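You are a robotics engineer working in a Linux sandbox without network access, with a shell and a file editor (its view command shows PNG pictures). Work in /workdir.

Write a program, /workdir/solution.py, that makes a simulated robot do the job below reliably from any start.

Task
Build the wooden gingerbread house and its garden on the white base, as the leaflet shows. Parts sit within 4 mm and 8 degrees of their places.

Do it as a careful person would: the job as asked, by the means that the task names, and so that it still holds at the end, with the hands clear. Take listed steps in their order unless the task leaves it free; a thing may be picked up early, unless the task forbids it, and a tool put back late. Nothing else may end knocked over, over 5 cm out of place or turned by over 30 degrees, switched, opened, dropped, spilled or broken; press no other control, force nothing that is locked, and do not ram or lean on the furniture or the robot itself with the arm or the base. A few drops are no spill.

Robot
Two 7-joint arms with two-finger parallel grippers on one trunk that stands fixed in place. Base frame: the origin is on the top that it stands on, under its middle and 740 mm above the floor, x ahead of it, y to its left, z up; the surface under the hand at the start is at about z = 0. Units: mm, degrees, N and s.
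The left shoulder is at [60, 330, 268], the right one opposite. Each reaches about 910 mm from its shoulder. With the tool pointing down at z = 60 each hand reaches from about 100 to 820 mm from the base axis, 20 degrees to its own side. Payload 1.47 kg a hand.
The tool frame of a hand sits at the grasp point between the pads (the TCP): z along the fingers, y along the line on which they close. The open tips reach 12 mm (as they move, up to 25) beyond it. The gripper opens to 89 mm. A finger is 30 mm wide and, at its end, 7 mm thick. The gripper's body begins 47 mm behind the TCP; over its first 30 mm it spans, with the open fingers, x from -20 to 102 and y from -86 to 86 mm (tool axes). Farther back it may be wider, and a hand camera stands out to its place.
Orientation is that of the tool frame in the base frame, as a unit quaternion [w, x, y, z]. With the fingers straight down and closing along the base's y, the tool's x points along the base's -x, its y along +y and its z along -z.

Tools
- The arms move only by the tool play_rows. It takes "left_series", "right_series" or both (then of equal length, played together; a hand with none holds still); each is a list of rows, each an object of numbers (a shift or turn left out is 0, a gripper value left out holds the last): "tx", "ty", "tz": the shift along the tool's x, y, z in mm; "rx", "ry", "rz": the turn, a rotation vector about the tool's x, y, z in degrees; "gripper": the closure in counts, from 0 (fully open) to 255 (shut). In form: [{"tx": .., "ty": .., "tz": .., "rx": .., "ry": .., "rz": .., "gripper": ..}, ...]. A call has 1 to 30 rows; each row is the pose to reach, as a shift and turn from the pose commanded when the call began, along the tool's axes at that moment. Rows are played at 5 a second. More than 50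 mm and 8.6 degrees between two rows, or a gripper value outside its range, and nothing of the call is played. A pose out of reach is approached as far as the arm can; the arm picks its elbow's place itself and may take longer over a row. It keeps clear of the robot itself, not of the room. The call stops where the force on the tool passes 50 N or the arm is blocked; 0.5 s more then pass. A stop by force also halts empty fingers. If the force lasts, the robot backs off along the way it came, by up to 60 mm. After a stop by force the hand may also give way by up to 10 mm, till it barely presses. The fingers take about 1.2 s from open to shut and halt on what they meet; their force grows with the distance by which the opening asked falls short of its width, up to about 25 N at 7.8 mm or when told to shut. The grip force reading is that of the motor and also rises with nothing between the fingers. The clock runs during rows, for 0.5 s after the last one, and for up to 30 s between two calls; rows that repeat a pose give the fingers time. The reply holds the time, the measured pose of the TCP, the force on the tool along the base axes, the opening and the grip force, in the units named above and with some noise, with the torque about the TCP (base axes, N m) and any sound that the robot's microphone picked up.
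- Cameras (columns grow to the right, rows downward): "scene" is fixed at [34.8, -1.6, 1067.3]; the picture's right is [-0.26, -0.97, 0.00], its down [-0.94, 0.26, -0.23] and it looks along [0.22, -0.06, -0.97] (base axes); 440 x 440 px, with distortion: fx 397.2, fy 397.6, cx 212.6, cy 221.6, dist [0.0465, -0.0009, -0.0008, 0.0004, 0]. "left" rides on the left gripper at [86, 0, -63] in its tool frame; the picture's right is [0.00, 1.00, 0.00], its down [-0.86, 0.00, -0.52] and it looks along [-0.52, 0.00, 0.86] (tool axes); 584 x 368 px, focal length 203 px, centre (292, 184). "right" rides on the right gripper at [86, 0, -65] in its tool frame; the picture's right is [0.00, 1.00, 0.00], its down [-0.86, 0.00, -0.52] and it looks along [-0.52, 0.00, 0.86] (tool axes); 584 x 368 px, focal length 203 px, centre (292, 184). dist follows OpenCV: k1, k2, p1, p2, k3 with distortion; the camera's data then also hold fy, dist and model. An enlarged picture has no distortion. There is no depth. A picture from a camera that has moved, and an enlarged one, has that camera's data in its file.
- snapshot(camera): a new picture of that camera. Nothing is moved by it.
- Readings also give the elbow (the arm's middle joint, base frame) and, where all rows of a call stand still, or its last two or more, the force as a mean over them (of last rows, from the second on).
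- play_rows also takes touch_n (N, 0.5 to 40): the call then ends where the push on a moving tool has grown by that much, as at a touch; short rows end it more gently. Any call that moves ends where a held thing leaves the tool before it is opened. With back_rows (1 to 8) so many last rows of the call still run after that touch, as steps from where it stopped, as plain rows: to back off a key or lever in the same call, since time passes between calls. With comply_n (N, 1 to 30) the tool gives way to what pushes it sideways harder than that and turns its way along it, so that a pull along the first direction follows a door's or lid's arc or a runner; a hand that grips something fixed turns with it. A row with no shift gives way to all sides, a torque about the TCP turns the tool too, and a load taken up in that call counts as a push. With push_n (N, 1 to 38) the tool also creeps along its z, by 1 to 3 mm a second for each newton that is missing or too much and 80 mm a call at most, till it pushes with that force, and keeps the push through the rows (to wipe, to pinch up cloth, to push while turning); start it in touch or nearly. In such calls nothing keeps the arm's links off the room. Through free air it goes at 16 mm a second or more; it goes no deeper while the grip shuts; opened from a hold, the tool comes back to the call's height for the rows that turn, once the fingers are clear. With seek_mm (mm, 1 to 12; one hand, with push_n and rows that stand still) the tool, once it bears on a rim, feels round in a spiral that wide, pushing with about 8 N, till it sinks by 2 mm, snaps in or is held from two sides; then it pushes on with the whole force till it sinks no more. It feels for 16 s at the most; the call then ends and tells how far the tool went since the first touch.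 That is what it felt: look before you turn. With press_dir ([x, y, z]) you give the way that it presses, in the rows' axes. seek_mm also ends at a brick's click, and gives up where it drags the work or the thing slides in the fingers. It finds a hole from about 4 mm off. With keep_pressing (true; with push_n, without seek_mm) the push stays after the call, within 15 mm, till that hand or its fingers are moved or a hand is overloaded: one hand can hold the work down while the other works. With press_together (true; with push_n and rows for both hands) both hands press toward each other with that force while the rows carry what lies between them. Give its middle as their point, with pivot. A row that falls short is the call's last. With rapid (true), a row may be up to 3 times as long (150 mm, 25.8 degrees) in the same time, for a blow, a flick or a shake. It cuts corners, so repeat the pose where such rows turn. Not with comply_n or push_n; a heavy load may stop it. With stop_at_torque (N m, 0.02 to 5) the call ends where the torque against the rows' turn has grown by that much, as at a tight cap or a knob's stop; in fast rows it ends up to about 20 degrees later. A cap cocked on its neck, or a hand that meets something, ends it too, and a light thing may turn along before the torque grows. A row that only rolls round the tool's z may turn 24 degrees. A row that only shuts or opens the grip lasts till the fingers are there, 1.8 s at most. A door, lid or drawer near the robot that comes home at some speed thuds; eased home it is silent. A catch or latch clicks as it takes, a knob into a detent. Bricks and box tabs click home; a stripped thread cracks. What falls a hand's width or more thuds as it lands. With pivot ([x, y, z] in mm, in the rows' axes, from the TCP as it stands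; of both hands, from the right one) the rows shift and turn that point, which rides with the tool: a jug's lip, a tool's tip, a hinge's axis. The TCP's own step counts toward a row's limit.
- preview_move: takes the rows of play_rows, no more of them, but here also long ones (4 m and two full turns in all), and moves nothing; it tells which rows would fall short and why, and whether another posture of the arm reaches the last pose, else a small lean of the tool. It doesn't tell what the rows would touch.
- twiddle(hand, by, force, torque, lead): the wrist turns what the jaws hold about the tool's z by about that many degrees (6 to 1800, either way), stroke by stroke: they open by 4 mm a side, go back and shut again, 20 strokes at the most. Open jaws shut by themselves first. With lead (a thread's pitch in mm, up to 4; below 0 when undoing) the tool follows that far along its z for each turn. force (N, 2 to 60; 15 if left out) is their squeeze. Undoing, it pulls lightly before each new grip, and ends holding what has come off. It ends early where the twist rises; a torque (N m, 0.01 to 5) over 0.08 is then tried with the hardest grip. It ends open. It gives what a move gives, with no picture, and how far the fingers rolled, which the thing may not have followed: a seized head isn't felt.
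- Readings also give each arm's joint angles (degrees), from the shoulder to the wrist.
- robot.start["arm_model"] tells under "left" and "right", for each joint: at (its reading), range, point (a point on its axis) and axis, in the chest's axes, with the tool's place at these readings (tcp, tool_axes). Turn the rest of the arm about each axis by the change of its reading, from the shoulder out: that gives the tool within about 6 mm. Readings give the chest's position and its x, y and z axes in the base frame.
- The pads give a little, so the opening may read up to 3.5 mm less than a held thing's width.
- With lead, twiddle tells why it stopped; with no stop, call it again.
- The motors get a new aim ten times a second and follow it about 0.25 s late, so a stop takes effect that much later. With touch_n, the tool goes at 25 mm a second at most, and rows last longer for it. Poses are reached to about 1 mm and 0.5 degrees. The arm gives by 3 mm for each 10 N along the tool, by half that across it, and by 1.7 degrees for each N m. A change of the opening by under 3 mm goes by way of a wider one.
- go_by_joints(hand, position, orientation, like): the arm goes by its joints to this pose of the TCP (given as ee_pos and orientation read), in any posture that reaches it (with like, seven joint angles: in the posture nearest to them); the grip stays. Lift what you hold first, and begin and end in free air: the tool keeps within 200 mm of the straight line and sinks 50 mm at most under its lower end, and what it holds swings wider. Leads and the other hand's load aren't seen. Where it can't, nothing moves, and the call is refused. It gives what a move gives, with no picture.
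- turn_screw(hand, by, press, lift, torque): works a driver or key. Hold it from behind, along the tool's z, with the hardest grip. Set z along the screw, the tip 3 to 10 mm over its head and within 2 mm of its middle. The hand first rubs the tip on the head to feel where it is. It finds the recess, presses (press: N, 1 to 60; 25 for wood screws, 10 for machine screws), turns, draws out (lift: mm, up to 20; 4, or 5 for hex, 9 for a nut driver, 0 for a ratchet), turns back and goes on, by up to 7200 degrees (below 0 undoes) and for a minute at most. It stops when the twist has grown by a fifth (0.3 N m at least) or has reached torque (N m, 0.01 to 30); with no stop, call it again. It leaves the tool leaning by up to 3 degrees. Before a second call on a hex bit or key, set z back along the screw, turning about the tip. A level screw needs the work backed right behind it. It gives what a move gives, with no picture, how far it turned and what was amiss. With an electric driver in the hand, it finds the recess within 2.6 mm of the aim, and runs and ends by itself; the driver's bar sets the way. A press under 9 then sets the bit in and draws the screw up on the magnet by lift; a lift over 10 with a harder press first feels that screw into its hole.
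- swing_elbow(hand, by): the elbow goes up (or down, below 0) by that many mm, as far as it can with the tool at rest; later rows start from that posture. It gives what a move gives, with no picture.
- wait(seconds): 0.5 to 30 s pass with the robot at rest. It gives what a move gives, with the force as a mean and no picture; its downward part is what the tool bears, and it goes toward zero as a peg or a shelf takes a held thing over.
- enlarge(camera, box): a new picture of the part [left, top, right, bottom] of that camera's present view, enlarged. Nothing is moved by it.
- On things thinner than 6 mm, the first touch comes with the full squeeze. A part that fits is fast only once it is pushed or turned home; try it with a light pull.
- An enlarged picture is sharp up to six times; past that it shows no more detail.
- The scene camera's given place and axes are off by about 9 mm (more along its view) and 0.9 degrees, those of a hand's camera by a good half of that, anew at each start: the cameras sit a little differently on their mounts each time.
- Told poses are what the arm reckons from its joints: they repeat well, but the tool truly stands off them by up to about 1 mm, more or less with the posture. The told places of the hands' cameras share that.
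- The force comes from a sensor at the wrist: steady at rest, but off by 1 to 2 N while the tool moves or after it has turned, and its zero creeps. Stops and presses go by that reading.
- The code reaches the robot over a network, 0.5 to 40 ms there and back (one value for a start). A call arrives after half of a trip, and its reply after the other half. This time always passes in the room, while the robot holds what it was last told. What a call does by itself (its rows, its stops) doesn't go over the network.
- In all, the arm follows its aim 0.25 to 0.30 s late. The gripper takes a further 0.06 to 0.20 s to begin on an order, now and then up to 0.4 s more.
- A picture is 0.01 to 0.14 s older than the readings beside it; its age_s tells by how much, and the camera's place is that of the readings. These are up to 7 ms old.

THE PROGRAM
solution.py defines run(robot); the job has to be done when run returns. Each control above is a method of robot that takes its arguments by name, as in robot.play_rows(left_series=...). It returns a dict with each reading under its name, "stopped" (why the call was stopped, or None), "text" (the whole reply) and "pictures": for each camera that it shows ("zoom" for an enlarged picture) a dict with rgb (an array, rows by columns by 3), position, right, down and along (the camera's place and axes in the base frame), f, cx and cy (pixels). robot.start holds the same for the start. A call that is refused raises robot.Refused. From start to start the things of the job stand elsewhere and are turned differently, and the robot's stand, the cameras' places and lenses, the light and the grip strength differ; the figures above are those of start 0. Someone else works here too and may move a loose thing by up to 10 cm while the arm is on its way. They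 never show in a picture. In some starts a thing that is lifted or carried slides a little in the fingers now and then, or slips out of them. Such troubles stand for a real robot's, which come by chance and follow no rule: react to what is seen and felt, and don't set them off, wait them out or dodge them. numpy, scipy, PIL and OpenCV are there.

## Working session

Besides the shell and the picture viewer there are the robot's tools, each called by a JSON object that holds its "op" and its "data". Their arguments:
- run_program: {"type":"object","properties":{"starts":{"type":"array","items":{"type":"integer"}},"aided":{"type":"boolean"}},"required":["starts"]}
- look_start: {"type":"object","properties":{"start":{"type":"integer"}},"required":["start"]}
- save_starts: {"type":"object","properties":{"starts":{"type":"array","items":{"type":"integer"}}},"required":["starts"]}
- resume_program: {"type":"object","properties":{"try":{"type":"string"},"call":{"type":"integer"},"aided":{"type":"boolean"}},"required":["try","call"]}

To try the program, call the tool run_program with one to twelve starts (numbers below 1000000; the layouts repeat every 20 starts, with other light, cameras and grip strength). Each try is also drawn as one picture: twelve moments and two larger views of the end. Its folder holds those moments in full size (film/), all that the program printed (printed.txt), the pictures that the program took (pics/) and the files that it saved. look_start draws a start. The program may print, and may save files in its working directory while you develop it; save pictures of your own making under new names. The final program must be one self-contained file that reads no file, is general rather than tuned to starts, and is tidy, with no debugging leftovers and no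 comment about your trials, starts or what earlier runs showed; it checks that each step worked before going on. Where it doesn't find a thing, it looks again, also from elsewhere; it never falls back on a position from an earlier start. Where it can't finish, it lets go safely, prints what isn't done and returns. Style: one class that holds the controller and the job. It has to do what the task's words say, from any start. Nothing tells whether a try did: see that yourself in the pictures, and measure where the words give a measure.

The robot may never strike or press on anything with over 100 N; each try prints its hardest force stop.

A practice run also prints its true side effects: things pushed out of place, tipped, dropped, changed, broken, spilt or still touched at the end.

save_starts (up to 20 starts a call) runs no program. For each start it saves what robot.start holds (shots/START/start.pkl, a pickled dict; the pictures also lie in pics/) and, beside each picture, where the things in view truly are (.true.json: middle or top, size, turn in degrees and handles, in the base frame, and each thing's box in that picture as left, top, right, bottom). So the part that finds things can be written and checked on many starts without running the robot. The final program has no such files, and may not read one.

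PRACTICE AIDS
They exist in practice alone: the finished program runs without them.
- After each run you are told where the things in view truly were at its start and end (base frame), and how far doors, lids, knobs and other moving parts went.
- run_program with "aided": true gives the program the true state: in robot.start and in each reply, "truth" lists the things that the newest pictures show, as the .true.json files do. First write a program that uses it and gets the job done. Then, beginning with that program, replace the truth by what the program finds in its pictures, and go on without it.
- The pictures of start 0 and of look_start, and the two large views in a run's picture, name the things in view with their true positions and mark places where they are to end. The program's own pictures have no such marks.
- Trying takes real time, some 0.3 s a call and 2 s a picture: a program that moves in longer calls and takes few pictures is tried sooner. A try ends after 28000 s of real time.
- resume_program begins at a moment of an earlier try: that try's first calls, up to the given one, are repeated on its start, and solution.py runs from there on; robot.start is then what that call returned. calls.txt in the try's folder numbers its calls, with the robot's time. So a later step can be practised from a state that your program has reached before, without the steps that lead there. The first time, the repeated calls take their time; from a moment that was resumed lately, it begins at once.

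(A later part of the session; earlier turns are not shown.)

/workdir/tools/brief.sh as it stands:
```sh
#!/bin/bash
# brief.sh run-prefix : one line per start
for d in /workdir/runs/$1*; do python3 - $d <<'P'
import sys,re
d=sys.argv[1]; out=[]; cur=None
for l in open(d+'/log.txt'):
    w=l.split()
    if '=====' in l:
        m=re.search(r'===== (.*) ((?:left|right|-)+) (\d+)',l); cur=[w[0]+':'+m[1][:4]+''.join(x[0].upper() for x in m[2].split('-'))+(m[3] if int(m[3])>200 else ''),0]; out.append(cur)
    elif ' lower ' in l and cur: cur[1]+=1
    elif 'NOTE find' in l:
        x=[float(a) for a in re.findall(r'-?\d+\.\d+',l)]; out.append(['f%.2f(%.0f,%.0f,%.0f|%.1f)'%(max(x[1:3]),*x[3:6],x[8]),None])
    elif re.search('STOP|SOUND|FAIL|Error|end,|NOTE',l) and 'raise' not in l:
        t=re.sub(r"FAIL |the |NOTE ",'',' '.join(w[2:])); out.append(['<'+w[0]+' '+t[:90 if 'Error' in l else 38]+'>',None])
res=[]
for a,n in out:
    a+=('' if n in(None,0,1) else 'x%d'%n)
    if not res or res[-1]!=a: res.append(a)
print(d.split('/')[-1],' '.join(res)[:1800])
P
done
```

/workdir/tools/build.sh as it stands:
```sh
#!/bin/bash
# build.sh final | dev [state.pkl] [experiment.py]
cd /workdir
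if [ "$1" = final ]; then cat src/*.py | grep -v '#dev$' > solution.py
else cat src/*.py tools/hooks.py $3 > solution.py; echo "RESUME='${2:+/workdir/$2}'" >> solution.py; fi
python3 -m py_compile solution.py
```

```bash
cd /workdir && tools/build.sh dev && cp solution.py data/dev_043.py && cat > tools/judge.py <<'E'
import sys,glob,json,os
for d in sorted(glob.glob('/workdir/runs/'+sys.argv[1]+'*')): print(d,[f for f in os.listdir(d) if not f.endswith('.pkl')]); break
E
python3 tools/judge.py 040
```

```text
/workdir/runs/040_start162 ['log.txt', 'film', 'calls.txt', 'solution.py', 'printed.txt', 'pics', 'film.png']
```

{"op": "run_program", "data": {"starts": [220,221,223,224,225,226,227,229,231,232,235,238]}}

```text
start 220: the program ran to its end; ended at 1123 s after 724 calls; force stops 0; side effects: none; picture: runs/043_start220/film.png
truly, at the start (base frame, mm): snow base middle [306.0, -91.0, 11.0], turned -178.0 degrees; side wall middle [331.0, 268.0, 54.0], turned -95.0 degrees; side wall middle [263.0, 274.0, 54.0], turned -95.0 degrees; gable wall middle [467.0, 257.0, 72.0], turned -95.0 degrees; gable wall middle [399.0, 263.0, 72.0], turned -95.0 degrees; roof panel middle [182.0, -344.0, 19.0], turned -4.0 degrees; roof panel middle [425.0, -292.0, 33.0], turned -90.0 degrees; icing ridge middle [436.0, -415.0, 29.0], turned -90.0 degrees; chimney middle [255.0, -549.0, 16.0], turned -47.0 degrees; toy door middle [252.0, 138.0, 42.0], turned -95.0 degrees; tree base middle [387.0, 126.0, 43.0], turned -95.0 degrees; tree top middle [455.0, 121.0, 51.0], turned -95.0 degrees; cookie figure middle [320.0, 132.0, 50.0], turned -95.0 degrees; candy post middle [200.0, -497.0, 30.0], turned 39.0 degrees; candy post middle [478.0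, -496.0, 30.0], turned -79.0 degrees; wall board middle [361.0, 214.0, 11.0], turned -95.0 degrees
truly, at the end (base frame, mm): snow base middle [306.0, -91.0, 11.0], turned -178.0 degrees; side wall middle [394.0, -112.0, 54.0], turned -88.0 degrees; side wall middle [302.0, -116.0, 54.0], turned 92.0 degrees; gable wall middle [349.0, -158.0, 84.0], turned 2.0 degrees; gable wall middle [346.0, -70.0, 84.0], turned -178.0 degrees; roof panel middle [301.0, -116.0, 124.0], turned 2.0 degrees; roof panel middle [395.0, -112.0, 124.0], turned -178.0 degrees; icing ridge middle [348.0, -113.0, 158.0], turned 2.0 degrees; chimney middle [348.0, -113.0, 177.0], turned 3.0 degrees; toy door middle [345.0, -58.0, 42.0], turned 3.0 degrees; tree base middle [223.0, -144.0, 43.0], turned 3.0 degrees; tree top middle [223.0, -144.0, 63.0], turned -87.0 degrees; cookie figure middle [226.0, -36.0, 50.0], turned -177.0 degrees; candy post middle [295.0, -18.0, 40.0], turned -169.0 degrees; candy post middle [391.0, -14.0, 40.0], turned 0.0 degrees; wall board middle [361.0, 214.0, 11.0], turned -95.0 degrees
Trouble: the gable wall slipped out of the fingers
Trouble: the figure slipped out of the fingers
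The house and its garden are built.

start 221: the program ran to its end; ended at 907 s after 606 calls; force stops 0; side effects: none; picture: runs/043_start221/film.png
truly, at the start (base frame, mm): snow base middle [295.0, -77.0, 11.0], turned 0.0 degrees; side wall middle [313.0, 234.0, 54.0], turned -90.0 degrees; side wall middle [245.0, 234.0, 54.0], turned -90.0 degrees; gable wall middle [449.0, 235.0, 72.0], turned -90.0 degrees; gable wall middle [381.0, 235.0, 72.0], turned -90.0 degrees; roof panel middle [282.0, -290.0, 33.0], turned -92.0 degrees; roof panel middle [496.0, -435.0, 22.0], turned 63.0 degrees; icing ridge middle [167.0, -455.0, 25.0], turned 98.0 degrees; chimney middle [337.0, -459.0, 26.0], turned 13.0 degrees; toy door middle [246.0, 97.0, 42.0], turned -90.0 degrees; tree base middle [382.0, 98.0, 43.0], turned -90.0 degrees; tree top middle [450.0, 98.0, 51.0], turned -90.0 degrees; cookie figure middle [314.0, 97.0, 50.0], turned -90.0 degrees; candy post middle [443.0, -202.0, 8.0], turned 9.0 degrees; candy post middle [291.0, -504.0, 30.0], turned -74.0 degrees; wall board middle [347.0, 183.0, 11.0], turned -90.0 degrees
truly, at the end (base frame, mm): snow base middle [295.0, -77.0, 11.0], turned 0.0 degrees; side wall middle [302.0, -52.0, 54.0], turned -90.0 degrees; side wall middle [210.0, -51.0, 54.0], turned 90.0 degrees; gable wall middle [256.0, -96.0, 84.0], turned 180.0 degrees; gable wall middle [257.0, -7.0, 84.0], turned 180.0 degrees; roof panel middle [210.0, -51.0, 124.0], turned 180.0 degrees; roof panel middle [303.0, -51.0, 124.0], turned 180.0 degrees; icing ridge middle [256.0, -50.0, 158.0], turned 180.0 degrees; chimney middle [257.0, -50.0, 177.0], turned 90.0 degrees; toy door middle [255.0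, -108.0, 42.0], turned 180.0 degrees; tree base middle [382.0, -27.0, 43.0], turned -1.0 degrees; tree top middle [382.0, -27.0, 63.0], turned -90.0 degrees; cookie figure middle [373.0, -135.0, 50.0], turned -1.0 degrees; candy post middle [303.0, -151.0, 40.0], turned -79.0 degrees; candy post middle [207.0, -150.0, 40.0], turned -84.0 degrees; wall board middle [347.0, 182.0, 11.0], turned -90.0 degrees
The house and its garden are built.

start 223: the program ran to its end; ended at 1022 s after 662 calls; force stops 0; side effects: none; picture: runs/043_start223/film.png
truly, at the start (base frame, mm): snow base middle [333.0, 22.0, 11.0], turned -89.0 degrees; side wall middle [332.0, 370.0, 54.0], turned -89.0 degrees; side wall middle [264.0, 369.0, 54.0], turned -89.0 degrees; gable wall middle [468.0, 371.0, 72.0], turned -89.0 degrees; gable wall middle [400.0, 370.0, 72.0], turned -89.0 degrees; roof panel middle [156.0, -181.0, 13.0], turned 9.0 degrees; roof panel middle [425.0, -192.0, 33.0], turned -90.0 degrees; icing ridge middle [322.0, -369.0, 29.0], turned 9.0 degrees; chimney middle [425.0, -313.0, 26.0], turned 143.0 degrees; toy door middle [266.0, 232.0, 42.0], turned -89.0 degrees; tree base middle [402.0, 233.0, 43.0], turned -89.0 degrees; tree top middle [470.0, 234.0, 51.0], turned -89.0 degrees; cookie figure middle [334.0, 233.0, 50.0], turned -89.0 degrees; candy post middle [524.0, -240.0, 30.0], turned -24.0 degrees; candy post middle [465.0, -269.0, 40.0], turned -22.0 degrees; wall board middle [367.0, 318.0, 11.0], turned -89.0 degrees
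truly, at the end (base frame, mm): snow base middle [334.0, 22.0, 11.0], turned -89.0 degrees; side wall middle [357.0, 108.0, 54.0], turned -179.0 degrees; side wall middle [359.0, 16.0, 54.0], turned -179.0 degrees; gable wall middle [314.0, 61.0, 84.0], turned -89.0 degrees; gable wall middle [402.0, 64.0, 84.0], turned 91.0 degrees; roof panel middle [359.0, 16.0, 124.0], turned 92.0 degrees; roof panel middle [356.0, 109.0, 124.0], turned -88.0 degrees; icing ridge middle [358.0, 62.0, 158.0], turned 92.0 degrees; chimney middle [358.0, 63.0, 177.0], turned -179.0 degrees; toy door middle [301.0, 61.0, 42.0], turned 92.0 degrees; tree base middle [386.0, -63.0, 43.0], turned 91.0 degrees; tree top middle [386.0, -63.0, 63.0], turned 2.0 degrees; cookie figure middle [277.0, -58.0, 50.0], turned 91.0 degrees; candy post middle [258.0, 109.0, 40.0], turned 127.0 degrees; candy post middle [260.0, 12.0, 40.0], turned 155.0 degrees; wall board middle [367.0, 318.0, 11.0], turned -89.0 degrees
Trouble: the fingers didn't get hold of the ridge
The house and its garden are built.

start 224: the program ran to its end; ended at 894 s after 600 calls; force stops 0; side effects: none; picture: runs/043_start224/film.png
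truly, at the start (base frame, mm): snow base middle [284.0, 24.0, 11.0], turned 0.0 degrees; side wall middle [320.0, 367.0, 54.0], turned -91.0 degrees; side wall middle [252.0, 369.0, 54.0], turned -91.0 degrees; gable wall middle [456.0, 363.0, 72.0], turned -91.0 degrees; gable wall middle [388.0, 365.0, 72.0], turned -91.0 degrees; roof panel middle [180.0, -191.0, 19.0], turned 33.0 degrees; roof panel middle [450.0, -398.0, 22.0], turned 103.0 degrees; icing ridge middle [509.0, -250.0, 27.0], turned -91.0 degrees; chimney middle [196.0, -324.0, 16.0], turned -179.0 degrees; toy door middle [248.0, 232.0, 42.0], turned -91.0 degrees; tree base middle [384.0, 228.0, 43.0], turned -91.0 degrees; tree top middle [452.0, 226.0, 51.0], turned -91.0 degrees; cookie figure middle [316.0, 230.0, 50.0], turned -91.0 degrees; candy post middle [486.0, -93.0, 30.0], turned -108.0 degrees; candy post middle [444.0, -73.0, 30.0], turned 152.0 degrees; wall board middle [352.0, 314.0, 11.0], turned -91.0 degrees
truly, at the end (base frame, mm): snow base middle [284.0, 24.0, 11.0], turned 0.0 degrees; side wall middle [198.0, 50.0, 54.0], turned 90.0 degrees; side wall middle [290.0, 49.0, 54.0], turned -90.0 degrees; gable wall middle [244.0, 94.0, 84.0], turned 0.0 degrees; gable wall middle [244.0, 5.0, 84.0], turned 180.0 degrees; roof panel middle [291.0, 49.0, 124.0], turned 180.0 degrees; roof panel middle [197.0, 50.0, 124.0], turned 0.0 degrees; icing ridge middle [244.0, 50.0, 158.0], turned 0.0 degrees; chimney middle [244.0, 50.0, 177.0], turned -90.0 degrees; toy door middle [243.0, -8.0, 42.0], turned -180.0 degrees; tree base middle [370.0, 74.0, 43.0], turned 0.0 degrees; tree top middle [370.0, 74.0, 63.0], turned -90.0 degrees; cookie figure middle [362.0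, -34.0, 50.0], turned -179.0 degrees; candy post middle [292.0, -49.0, 40.0], turned -135.0 degrees; candy post middle [196.0, -50.0, 40.0], turned 122.0 degrees; wall board middle [352.0, 314.0, 11.0], turned -92.0 degrees
The house and its garden are built.

start 225: the program ran to its end; ended at 894 s after 620 calls; force stops 0; side effects: none; picture: runs/043_start225/film.png
truly, at the start (base frame, mm): snow base middle [313.0, 64.0, 11.0], turned 2.0 degrees; side wall middle [321.0, 372.0, 54.0], turned -90.0 degrees; side wall middle [253.0, 372.0, 54.0], turned -90.0 degrees; gable wall middle [457.0, 372.0, 72.0], turned -90.0 degrees; gable wall middle [389.0, 372.0, 72.0], turned -90.0 degrees; roof panel middle [132.0, -168.0, 18.0], turned -106.0 degrees; roof panel middle [408.0, -185.0, 33.0], turned -83.0 degrees; icing ridge middle [335.0, -352.0, 29.0], turned -14.0 degrees; chimney middle [447.0, -306.0, 26.0], turned 103.0 degrees; toy door middle [253.0, 235.0, 42.0], turned -90.0 degrees; tree base middle [389.0, 235.0, 43.0], turned -90.0 degrees; tree top middle [457.0, 235.0, 51.0], turned -90.0 degrees; cookie figure middle [321.0, 235.0, 50.0], turned -90.0 degrees; candy post middle [406.0, -108.0, 30.0], turned -151.0 degrees; candy post middle [278.0, -75.0, 30.0], turned 86.0 degrees; wall board middle [355.0, 320.0, 11.0], turned -90.0 degrees
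truly, at the end (base frame, mm): snow base middle [313.0, 64.0, 11.0], turned 2.0 degrees; side wall middle [227.0, 86.0, 54.0], turned -88.0 degrees; side wall middle [319.0, 89.0, 54.0], turned -88.0 degrees; gable wall middle [272.0, 131.0, 84.0], turned -178.0 degrees; gable wall middle [274.0, 44.0, 84.0], turned -179.0 degrees; roof panel middle [226.0, 87.0, 124.0], turned -178.0 degrees; roof panel middle [320.0, 88.0, 124.0], turned 2.0 degrees; icing ridge middle [273.0, 88.0, 158.0], turned 2.0 degrees; chimney middle [273.0, 88.0, 177.0], turned 92.0 degrees; toy door middle [274.0, 31.0, 42.0], turned -178.0 degrees; tree base middle [398.0, 116.0, 43.0], turned -178.0 degrees; tree top middle [398.0, 116.0, 63.0], turned 91.0 degrees; cookie figure middle [393.0, 8.0, 50.0], turned -178.0 degrees; candy post middle [323.0, -10.0, 40.0], turned -165.0 degrees; candy post middle [227.0, -13.0, 40.0], turned 39.0 degrees; wall board middle [355.0, 320.0, 11.0], turned -90.0 degrees
Trouble: the gable wall slipped out of the fingers
The house and its garden are built.

start 226: the program ran to its end; ended at 857 s after 575 calls; force stops 0; side effects: none; picture: runs/043_start226/film.png
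truly, at the start (base frame, mm): snow base middle [336.0, 26.0, 11.0], turned -90.0 degrees; side wall middle [328.0, 365.0, 54.0], turned -86.0 degrees; side wall middle [260.0, 360.0, 54.0], turned -86.0 degrees; gable wall middle [464.0, 376.0, 72.0], turned -86.0 degrees; gable wall middle [396.0, 370.0, 72.0], turned -86.0 degrees; roof panel middle [190.0, -215.0, 20.0], turned -59.0 degrees; roof panel middle [421.0, -208.0, 33.0], turned -88.0 degrees; icing ridge middle [500.0, -396.0, 27.0], turned -159.0 degrees; chimney middle [285.0, -447.0, 16.0], turned 88.0 degrees; toy door middle [271.0, 223.0, 42.0], turned -86.0 degrees; tree base middle [407.0, 234.0, 43.0], turned -86.0 degrees; tree top middle [474.0, 239.0, 51.0], turned -86.0 degrees; cookie figure middle [339.0, 228.0, 50.0], turned -86.0 degrees; candy post middle [183.0, -68.0, 30.0], turned 119.0 degrees; candy post middle [342.0, -306.0, 40.0], turned -165.0 degrees; wall board middle [366.0, 316.0, 11.0], turned -86.0 degrees
truly, at the end (base frame, mm): snow base middle [336.0, 26.0, 11.0], turned -90.0 degrees; side wall middle [361.0, 112.0, 54.0], turned -180.0 degrees; side wall middle [361.0, 20.0, 54.0], turned -180.0 degrees; gable wall middle [405.0, 66.0, 84.0], turned 90.0 degrees; gable wall middle [317.0, 65.0, 84.0], turned -90.0 degrees; roof panel middle [362.0, 19.0, 124.0], turned -90.0 degrees; roof panel middle [361.0, 113.0, 124.0], turned -90.0 degrees; icing ridge middle [362.0, 66.0, 158.0], turned -90.0 degrees; chimney middle [362.0, 66.0, 177.0], turned -89.0 degrees; toy door middle [304.0, 66.0, 42.0], turned 91.0 degrees; tree base middle [387.0, -60.0, 43.0], turned 91.0 degrees; tree top middle [387.0, -60.0, 63.0], turned 1.0 degrees; cookie figure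 middle [278.0, -53.0, 50.0], turned 91.0 degrees; candy post middle [262.0, 18.0, 40.0], turned 24.0 degrees; candy post middle [261.0, 114.0, 40.0], turned 11.0 degrees; wall board middle [366.0, 316.0, 11.0], turned -86.0 degrees
The house and its garden are built.

start 227: the program ran to its end; ended at 949 s after 611 calls; force stops 0; side effects: none; picture: runs/043_start227/film.png
truly, at the start (base frame, mm): snow base middle [237.0, -26.0, 11.0], turned -17.0 degrees; side wall middle [292.0, 318.0, 54.0], turned -90.0 degrees; side wall middle [224.0, 318.0, 54.0], turned -90.0 degrees; gable wall middle [428.0, 318.0, 72.0], turned -90.0 degrees; gable wall middle [360.0, 318.0, 72.0], turned -90.0 degrees; roof panel middle [235.0, -242.0, 33.0], turned -90.0 degrees; roof panel middle [375.0, -242.0, 33.0], turned -90.0 degrees; icing ridge middle [433.0, -446.0, 23.0], turned 116.0 degrees; chimney middle [258.0, -473.0, 11.0], turned -156.0 degrees; toy door middle [223.0, 181.0, 42.0], turned -90.0 degrees; tree base middle [359.0, 181.0, 43.0], turned -90.0 degrees; tree top middle [427.0, 181.0, 51.0], turned -90.0 degrees; cookie figure middle [291.0, 181.0, 50.0], turned -90.0 degrees; candy post middle [257.0, -395.0, 40.0], turned -13.0 degrees; candy post middle [152.0, -474.0, 30.0], turned -31.0 degrees; gingerbread house leaflet middle [580.0, -20.0, 133.0], turned -90.0 degrees
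truly, at the end (base frame, mm): snow base middle [237.0, -26.0, 11.0], turned -17.0 degrees; side wall middle [250.0, -4.0, 54.0], turned -107.0 degrees; side wall middle [162.0, 23.0, 54.0], turned -107.0 degrees; gable wall middle [219.0, 51.0, 84.0], turned 163.0 degrees; gable wall middle [193.0, -33.0, 84.0], turned 163.0 degrees; roof panel middle [251.0, -4.0, 124.0], turned -17.0 degrees; roof panel middle [161.0, 23.0, 124.0], turned 163.0 degrees; icing ridge middle [206.0, 10.0, 158.0], turned 163.0 degrees; chimney middle [206.0, 11.0, 177.0], turned 72.0 degrees; toy door middle [189.0, -44.0, 42.0], turned 164.0 degrees; tree base middle [334.0, -3.0, 43.0], turned 163.0 degrees; tree top middle [334.0, -3.0, 63.0], turned -107.0 degrees; cookie figure middle [295.0, -104.0, 50.0], turned 163.0 degrees; candy post middle [131.0, -71.0, 40.0], turned -115.0 degrees; candy post middle [223.0, -99.0, 40.0], turned -29.0 degrees; wall board middle [326.0, 266.0, 11.0], turned -90.0 degrees
The house and its garden are built.

start 229: the program ran to its end; ended at 961 s after 633 calls; force stops 0; side effects: none; picture: runs/043_start229/film.png
truly, at the start (base frame, mm): snow base middle [355.0, 130.0, 11.0], turned -90.0 degrees; side wall middle [324.0, 454.0, 54.0], turned -89.0 degrees; side wall middle [256.0, 454.0, 54.0], turned -89.0 degrees; gable wall middle [460.0, 456.0, 72.0], turned -89.0 degrees; gable wall middle [392.0, 455.0, 72.0], turned -89.0 degrees; roof panel middle [180.0, -149.0, 19.0], turned -21.0 degrees; roof panel middle [425.0, -92.0, 33.0], turned -90.0 degrees; icing ridge middle [400.0, -185.0, 29.0], turned -90.0 degrees; chimney middle [183.0, -275.0, 11.0], turned 58.0 degrees; toy door middle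 [257.0, 317.0, 42.0], turned -89.0 degrees; tree base middle [393.0, 318.0, 43.0], turned -89.0 degrees; tree top middle [461.0, 319.0, 51.0], turned -89.0 degrees; cookie figure middle [325.0, 317.0, 50.0], turned -89.0 degrees; candy post middle [207.0, 70.0, 30.0], turned 100.0 degrees; candy post middle [244.0, -316.0, 30.0], turned 104.0 degrees; gingerbread house leaflet middle [627.0, 144.0, 133.0], turned -91.0 degrees
truly, at the end (base frame, mm): snow base middle [355.0, 130.0, 11.0], turned -90.0 degrees; side wall middle [381.0, 216.0, 54.0], turned -180.0 degrees; side wall middle [380.0, 124.0, 54.0], turned -180.0 degrees; gable wall middle [337.0, 170.0, 84.0], turned -90.0 degrees; gable wall middle [424.0, 170.0, 84.0], turned 90.0 degrees; roof panel middle [381.0, 123.0, 124.0], turned 90.0 degrees; roof panel middle [381.0, 217.0, 124.0], turned -90.0 degrees; icing ridge middle [382.0, 170.0, 158.0], turned -90.0 degrees; chimney middle [382.0, 170.0, 177.0], turned 0.0 degrees; toy door middle [323.0, 170.0, 42.0], turned 90.0 degrees; tree base middle [406.0, 44.0, 43.0], turned 90.0 degrees; tree top middle [406.0, 44.0, 63.0], turned 0.0 degrees; cookie figure middle [297.0, 52.0, 50.0], turned 90.0 degrees; candy post middle [281.0, 218.0, 40.0], turned -132.0 degrees; candy post middle [281.0, 122.0, 40.0], turned -102.0 degrees; wall board middle [358.0, 403.0, 11.0], turned -89.0 degrees
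The house and its garden are built.

start 231: the program ran to its end; ended at 867 s after 588 calls; force stops 0; side effects: none; picture: runs/043_start231/film.png
truly, at the start (base frame, mm): snow base middle [328.0, 39.0, 11.0], turned -91.0 degrees; side wall middle [330.0, 368.0, 54.0], turned -90.0 degrees; side wall middle [262.0, 367.0, 54.0], turned -90.0 degrees; gable wall middle [466.0, 369.0, 72.0], turned -90.0 degrees; gable wall middle [398.0, 368.0, 72.0], turned -90.0 degrees; roof panel middle [285.0, -192.0, 33.0], turned -90.0 degrees; roof panel middle [425.0, -192.0, 33.0], turned -90.0 degrees; icing ridge middle [411.0, -334.0, 29.0], turned -2.0 degrees; chimney middle [488.0, -314.0, 26.0], turned -173.0 degrees; toy door middle [263.0, 230.0, 42.0], turned -90.0 degrees; tree base middle [399.0, 231.0, 43.0], turned -90.0 degrees; tree top middle [467.0, 232.0, 51.0], turned -90.0 degrees; cookie figure middle [331.0, 231.0, 50.0], turned -90.0 degrees; candy post middle [207.0, -288.0, 30.0], turned -172.0 degrees; candy post middle [191.0, -121.0, 30.0], turned 19.0 degrees; gingerbread house leaflet middle [621.0, 16.0, 133.0], turned -89.0 degrees
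truly, at the end (base frame, mm): snow base middle [328.0, 39.0, 11.0], turned -91.0 degrees; side wall middle [355.0, 124.0, 54.0], turned 179.0 degrees; side wall middle [353.0, 32.0, 54.0], turned 179.0 degrees; gable wall middle [310.0, 79.0, 84.0], turned -91.0 degrees; gable wall middle [398.0, 78.0, 84.0], turned 89.0 degrees; roof panel middle [354.0, 32.0, 124.0], turned -91.0 degrees; roof panel middle [355.0, 126.0, 124.0], turned -91.0 degrees; icing ridge middle [355.0, 79.0, 158.0], turned 89.0 degrees; chimney middle [355.0, 79.0, 177.0], turned -91.0 degrees; toy door middle [297.0, 79.0, 42.0], turned 89.0 degrees; tree base middle [378.0, -48.0, 43.0], turned 89.0 degrees; tree top middle [378.0, -48.0, 63.0], turned -1.0 degrees; cookie figure middle [269.0, -39.0, 50.0], turned 89.0 degrees; candy post middle [255.0, 127.0, 40.0], turned 0.0 degrees; candy post middle [254.0, 31.0, 40.0], turned -97.0 degrees; wall board middle [364.0, 316.0, 11.0], turned -90.0 degrees
The house and its garden are built.

start 232: the program ran to its end; ended at 867 s after 576 calls; force stops 0; side effects: none; picture: runs/043_start232/film.png
truly, at the start (base frame, mm): snow base middle [363.0, -63.0, 11.0], turned -92.0 degrees; side wall middle [321.0, 272.0, 54.0], turned -90.0 degrees; side wall middle [253.0, 272.0, 54.0], turned -90.0 degrees; gable wall middle [457.0, 272.0, 72.0], turned -90.0 degrees; gable wall middle [389.0, 272.0, 72.0], turned -90.0 degrees; roof panel middle [285.0, -292.0, 33.0], turned -90.0 degrees; roof panel middle [425.0, -292.0, 33.0], turned -90.0 degrees; icing ridge middle [168.0, -491.0, 23.0], turned -32.0 degrees; chimney middle [447.0, -521.0, 11.0], turned -3.0 degrees; toy door middle [253.0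, 135.0, 42.0], turned -90.0 degrees; tree base middle [389.0, 135.0, 43.0], turned -90.0 degrees; tree top middle [457.0, 135.0, 51.0], turned -90.0 degrees; cookie figure middle [321.0, 135.0, 50.0], turned -90.0 degrees; candy post middle [203.0, -165.0, 30.0], turned 111.0 degrees; candy post middle [191.0, -389.0, 30.0], turned 60.0 degrees; wall board middle [355.0, 220.0, 11.0], turned -90.0 degrees
truly, at the end (base frame, mm): snow base middle [363.0, -63.0, 11.0], turned -92.0 degrees; side wall middle [388.0, -69.0, 54.0], turned 179.0 degrees; side wall middle [390.0, 23.0, 54.0], turned 179.0 degrees; gable wall middle [433.0, -24.0, 84.0], turned 89.0 degrees; gable wall middle [345.0, -22.0, 84.0], turned -91.0 degrees; roof panel middle [390.0, 23.0, 124.0], turned -91.0 degrees; roof panel middle [389.0, -70.0, 124.0], turned -91.0 degrees; icing ridge middle [390.0, -23.0, 158.0], turned 89.0 degrees; chimney middle [389.0, -23.0, 177.0], turned 179.0 degrees; toy door middle [332.0, -22.0, 42.0], turned 88.0 degrees; tree base middle [412.0, -150.0, 43.0], turned 88.0 degrees; tree top middle [411.0, -150.0, 63.0], turned 178.0 degrees; cookie figure middle [303.0, -139.0, 50.0], turned -91.0 degrees; candy post middle [289.0, -68.0, 40.0], turned -73.0 degrees; candy post middle [291.0, 27.0, 40.0], turned -159.0 degrees; wall board middle [355.0, 220.0, 11.0], turned -90.0 degrees
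The house and its garden are built.

start 235: the program ran to its end; ended at 927 s after 601 calls; force stops 0; side effects: none; picture: runs/043_start235/film.png
truly, at the start (base frame, mm): snow base middle [304.0, -69.0, 11.0], turned -16.0 degrees; side wall middle [269.0, 274.0, 54.0], turned -88.0 degrees; side wall middle [201.0, 271.0, 54.0], turned -88.0 degrees; gable wall middle [405.0, 279.0, 72.0], turned -88.0 degrees; gable wall middle [337.0, 277.0, 72.0], turned -88.0 degrees; roof panel middle [242.0, -310.0, 33.0], turned -89.0 degrees; roof panel middle [382.0, -306.0, 33.0], turned -89.0 degrees; icing ridge middle [354.0, -530.0, 23.0], turned 84.0 degrees; chimney middle [196.0, -498.0, 26.0], turned 48.0 degrees; toy door middle [207.0, 134.0, 42.0], turned -88.0 degrees; tree base middle [343.0, 140.0, 43.0], turned -88.0 degrees; tree top middle [411.0, 142.0, 51.0], turned -88.0 degrees; cookie figure middle [275.0, 137.0, 50.0], turned -88.0 degrees; candy post middle [113.0, -79.0, 30.0], turned 156.0 degrees; gingerbread house leaflet middle [580.0, -112.0, 133.0], turned -89.0 degrees; wall board middle [305.0, 223.0, 11.0], turned -88.0 degrees
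truly, at the end (base frame, mm): snow base middle [304.0, -69.0, 11.0], turned -16.0 degrees; side wall middle [317.0, -47.0, 54.0], turned 74.0 degrees; side wall middle [228.0, -21.0, 54.0], turned -106.0 degrees; gable wall middle [285.0, 9.0, 84.0], turned -16.0 degrees; gable wall middle [261.0, -76.0, 84.0], turned 164.0 degrees; roof panel middle [318.0, -47.0, 124.0], turned -16.0 degrees; roof panel middle [228.0, -21.0, 124.0], turned -16.0 degrees; icing ridge middle [273.0, -33.0, 158.0], turned 164.0 degrees; chimney middle [273.0, -33.0, 177.0], turned 164.0 degrees; toy door middle [257.0, -89.0, 42.0], turned 165.0 degrees; tree base middle [401.0, -44.0, 43.0], turned 164.0 degrees; tree top middle [401.0, -44.0, 63.0], turned -106.0 degrees; cookie figure middle [364.0, -146.0, 50.0], turned 164.0 degrees; candy post middle [200.0, -116.0, 40.0], turned 75.0 degrees; candy post middle [292.0, -142.0, 40.0], turned 74.0 degrees; wall board middle [305.0, 223.0, 11.0], turned -88.0 degrees
The house and its garden are built.

start 238: the program ran to its end; ended at 857 s after 585 calls; force stops 0; side effects: none; picture: runs/043_start238/film.png
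truly, at the start (base frame, mm): snow base middle [265.0, 15.0, 11.0], turned 174.0 degrees; side wall middle [323.0, 349.0, 54.0], turned -85.0 degrees; side wall middle [255.0, 343.0, 54.0], turned -85.0 degrees; gable wall middle [459.0, 362.0, 72.0], turned -85.0 degrees; gable wall middle [391.0, 356.0, 72.0], turned -85.0 degrees; roof panel middle [288.0, -195.0, 33.0], turned -89.0 degrees; roof panel middle [500.0, -340.0, 23.0], turned 158.0 degrees; icing ridge middle [314.0, -355.0, 29.0], turned -3.0 degrees; chimney middle [513.0, -236.0, 16.0], turned 176.0 degrees; toy door middle [268.0, 207.0, 42.0], turned -85.0 degrees; tree base middle [404.0, 219.0, 43.0], turned -85.0 degrees; tree top middle [471.0, 226.0, 51.0], turned -85.0 degrees; cookie figure middle [336.0, 213.0, 50.0], turned -85.0 degrees; candy post middle [378.0, -127.0, 15.0], turned -66.0 degrees; candy post middle [187.0, -335.0, 30.0], turned 19.0 degrees; gingerbread house leaflet middle [630.0, 30.0, 133.0], turned -90.0 degrees
truly, at the end (base frame, mm): snow base middle [265.0, 15.0, 11.0], turned 174.0 degrees; side wall middle [348.0, -19.0, 54.0], turned -96.0 degrees; side wall middle [257.0, -10.0, 54.0], turned 84.0 degrees; gable wall middle [298.0, -59.0, 84.0], turned -6.0 degrees; gable wall middle [307.0, 29.0, 84.0], turned 174.0 degrees; roof panel middle [256.0, -10.0, 124.0], turned 174.0 degrees; roof panel middle [349.0, -20.0, 124.0], turned 174.0 degrees; icing ridge middle [303.0, -15.0, 158.0], turned -6.0 degrees; chimney middle [303.0, -15.0, 177.0], turned 174.0 degrees; toy door middle [308.0, 42.0, 42.0], turned -5.0 degrees; tree base middle [175.0, -27.0, 43.0], turned 174.0 degrees; tree top middle [175.0, -27.0, 63.0], turned -96.0 degrees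; cookie figure middle [193.0, 80.0, 50.0], turned -6.0 degrees; candy post middle [265.0, 89.0, 40.0], turned -66.0 degrees; candy post middle [360.0, 80.0, 40.0], turned 64.0 degrees; wall board middle [362.0, 301.0, 11.0], turned -85.0 degrees
The house and its garden are built.
```

```bash
cd /workdir; tools/brief.sh 043 | sed 's/f0\.[6-9][0-9]([^)]*) //g' | cut -c1-700
```

```text
043_start220 81:sideL 116:sideR 152:gablL 188:gablL <209 STOP go_by_joints stopped (left hand):> <209 gable wall slipped out of fingers> f0.17(396,-129,71|-1.0) f0.25(397,-105,61|-1.0) f0.22(302,-102,64|-0.0) 267:gablL 303:doorR 338:roofR 372:roofR 406:ridgR 440:chimRx2 474:treeL 509:treeR 546:candR 582:candR 617:figuL <646 STOP play_rows stopped in row 3 (left > <646 figure slipped out of fingers> 663:figuLR459 <724 end, real 3087 s>
043_start221 81:sideR 117:sideR 151:gablR 185:gablL 221:doorLx2 259:roofL 293:roofR 327:ridgR 361:chimR 396:treeL 431:treeL 464:candRx2 498:candLR450x3 561:figuL <606 end, real 2653 s>
043_start223 f0.38(514,-252,61|-0.6) 113:sideL 147:sideL 182:gablL 217:gablL 253:doorRx4 296:roofL 333:roofL 369:ridgRL425 <386 fingers didn't get hold of ridge> 399:ridgR 433:chimR 467:treeL 503:treeL 540:candRx3 580:candRx2 617:figuR <662 end, real 2815 s>
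043_start224 f0.58(197,-324,17|-1.0) 101:sideL 135:sideL 170:gablL 205:gablL 241:doorLx2 279:roofR 315:roofL 350:ridgR 385:chimR 418:treeL 453:treeR 488:candL 523:candL 556:figuR <600 end, real 2562 s>
043_start225 96:sideL 130:sideL 164:gablL 199:gablL <217 gable wall slipped out of fingers> 231:gablL 266:doorL 303:roofL 338:roofL 372:ridgR 406:chimR 439:treeL 473:treeL 507:candL 541:candL 574:figuR <620 end, real 2666 s>
043_start226 68:sideL 102:sideL 137:gablL 172:gablL 207:doorR 243:roofL 279:roofL 315:ridgR 350:chimR 383:treeL 419:treeL 455:candR 491:candL 527:figuRx2 <575 end, real 2454 s>
043_start227 f0.41(246,-405,46|0.6) 100:sideL 134:sideL 170:gablL 206:gablL 242:doorL 278:roofR 315:roofL 350:ridgR 385:chimR245 420:treeRx2 455:treeR 490:candR 524:candR 559:figuR <601 doubt candy post 0.42 [1.46 0.05]> <611 end, real 2720 s>
043_start229 76:sideL 110:sideL 146:gablL 181:gablL 217:doorLx2 253:roofL 288:roofL 319:ridgL 353:chimRLR907 <392 refused left [25.10 -10.40 7.70 145.70> 432:treeL 469:treeL 504:candRx2 542:candRx2 579:figuL <622 doubt candy post 0.53 [0.51 0.21]> <632 end, real 2711 s>
043_start231 81:sideL 115:sideL 150:gablL 185:gablL 221:doorR 257:roofL 294:roofL 328:ridgR 362:chimR 396:treeLx2 433:treeL 469:candRx2 506:candL 542:figuR <588 end, real 2487 s>
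043_start232 68:sideR 104:sideL 139:gablL 175:gablL 210:doorL 245:roofL 281:roofR 314:ridgR 349:chimR 382:treeL 419:treeR 456:candR 492:candLx2 528:figuLx2 <576 end, real 2439 s>
043_start235 f0.43(97,-66,48|0.0) 103:sideL 138:sideL 173:gablL 209:gablL 244:doorL 280:roofR 316:roofL 352:ridgR 386:chimR 419:treeLx2 455:treeL 489:candL 521:candR 557:figuR <601 end, real 2656 s>
043_start238 68:sideL 102:sideR 138:gablL 174:gablL 210:doorRx5 252:roofR 287:roofL 323:ridgR 358:chimR 390:treeL 426:treeL 462:candR 498:candR 533:figuR <575 doubt candy post 0.55 [2.50 0.25]> <585 end, real 2522 s>
```

```bash
cd /workdir && cat tools/build.sh && tools/build.sh final && wc -l solution.py && grep -n -i -E "LOG|SHOW|#dev|debug|pickle|open\(" solution.py | head -20; awk 'length>130' solution.py | wc -l; python -m pyflakes solution.py 2>&1 | head
```

```text
#!/bin/bash
# build.sh final | dev [state.pkl] [experiment.py]
cd /workdir
if [ "$1" = final ]; then cat src/*.py | grep -v '#dev$' > solution.py
else cat src/*.py tools/hooks.py $3 > solution.py; echo "RESUME='${2:+/workdir/$2}'" >> solution.py; fi
python3 -m py_compile solution.py
1862 solution.py
398:    """The edge points that show from these directions, and which of their two faces look that way."""
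401:    shown = np.choose(shape["sort"], [front[:, 0] != front[:, 1], front.any(1), front.all(1), steep])
402:    return np.flatnonzero(shown), front
421:        outer=shape["side_paints"][index, 1 - side], shown=len(index) / len(facing))
448:    Returns the pose, how much of the outline shows, the share of it and of the skin that the pictures confirm, and the
452:    result = SimpleNamespace(pose=pose, score=0.0, latest=0.0, outline=0.0, skin=0.0, shown=0.0, points=0,
459:            result.shown = max(result.shown, edges.shown * (not tries))
501:    """Makes a fit a finding of a thing that wasn't known to be there. It counts for less if little of the thing shows."""
502:    fit.kind, fit.score = kind, fit.score * min(fit.shown / .55, 1) ** .7
651:        shown = np.where(sort == ICING, front, (front != (facing(edge, sides[:, 1]) > 0)) & (sort != CONCAVE))
654:        return covered.mean(1) / length(eyes) + 1.5 * np.mean(support * shown, 1) * lens[:, 2, 3] / view.focal
945:        """A view from a hand's camera, enlarged to show these points or this box of pixels."""
1211:        showing = [view for view in views if view.whole or in_sight(view, middle + CORNERS * reach, []).mean() > .4]
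1212:        poses = [*guesses, *tumble(kind, showing, [carry(part.pose, HULLS[part.kind]) for part in parts], middle, reach)]
1492:        ways.sort(key=lambda way: self.random.normal(0, .2) - np.log(tree.query(above + way)[0].clip(1, 80)).sum())
0
python3.13: No module named pyflakes
```

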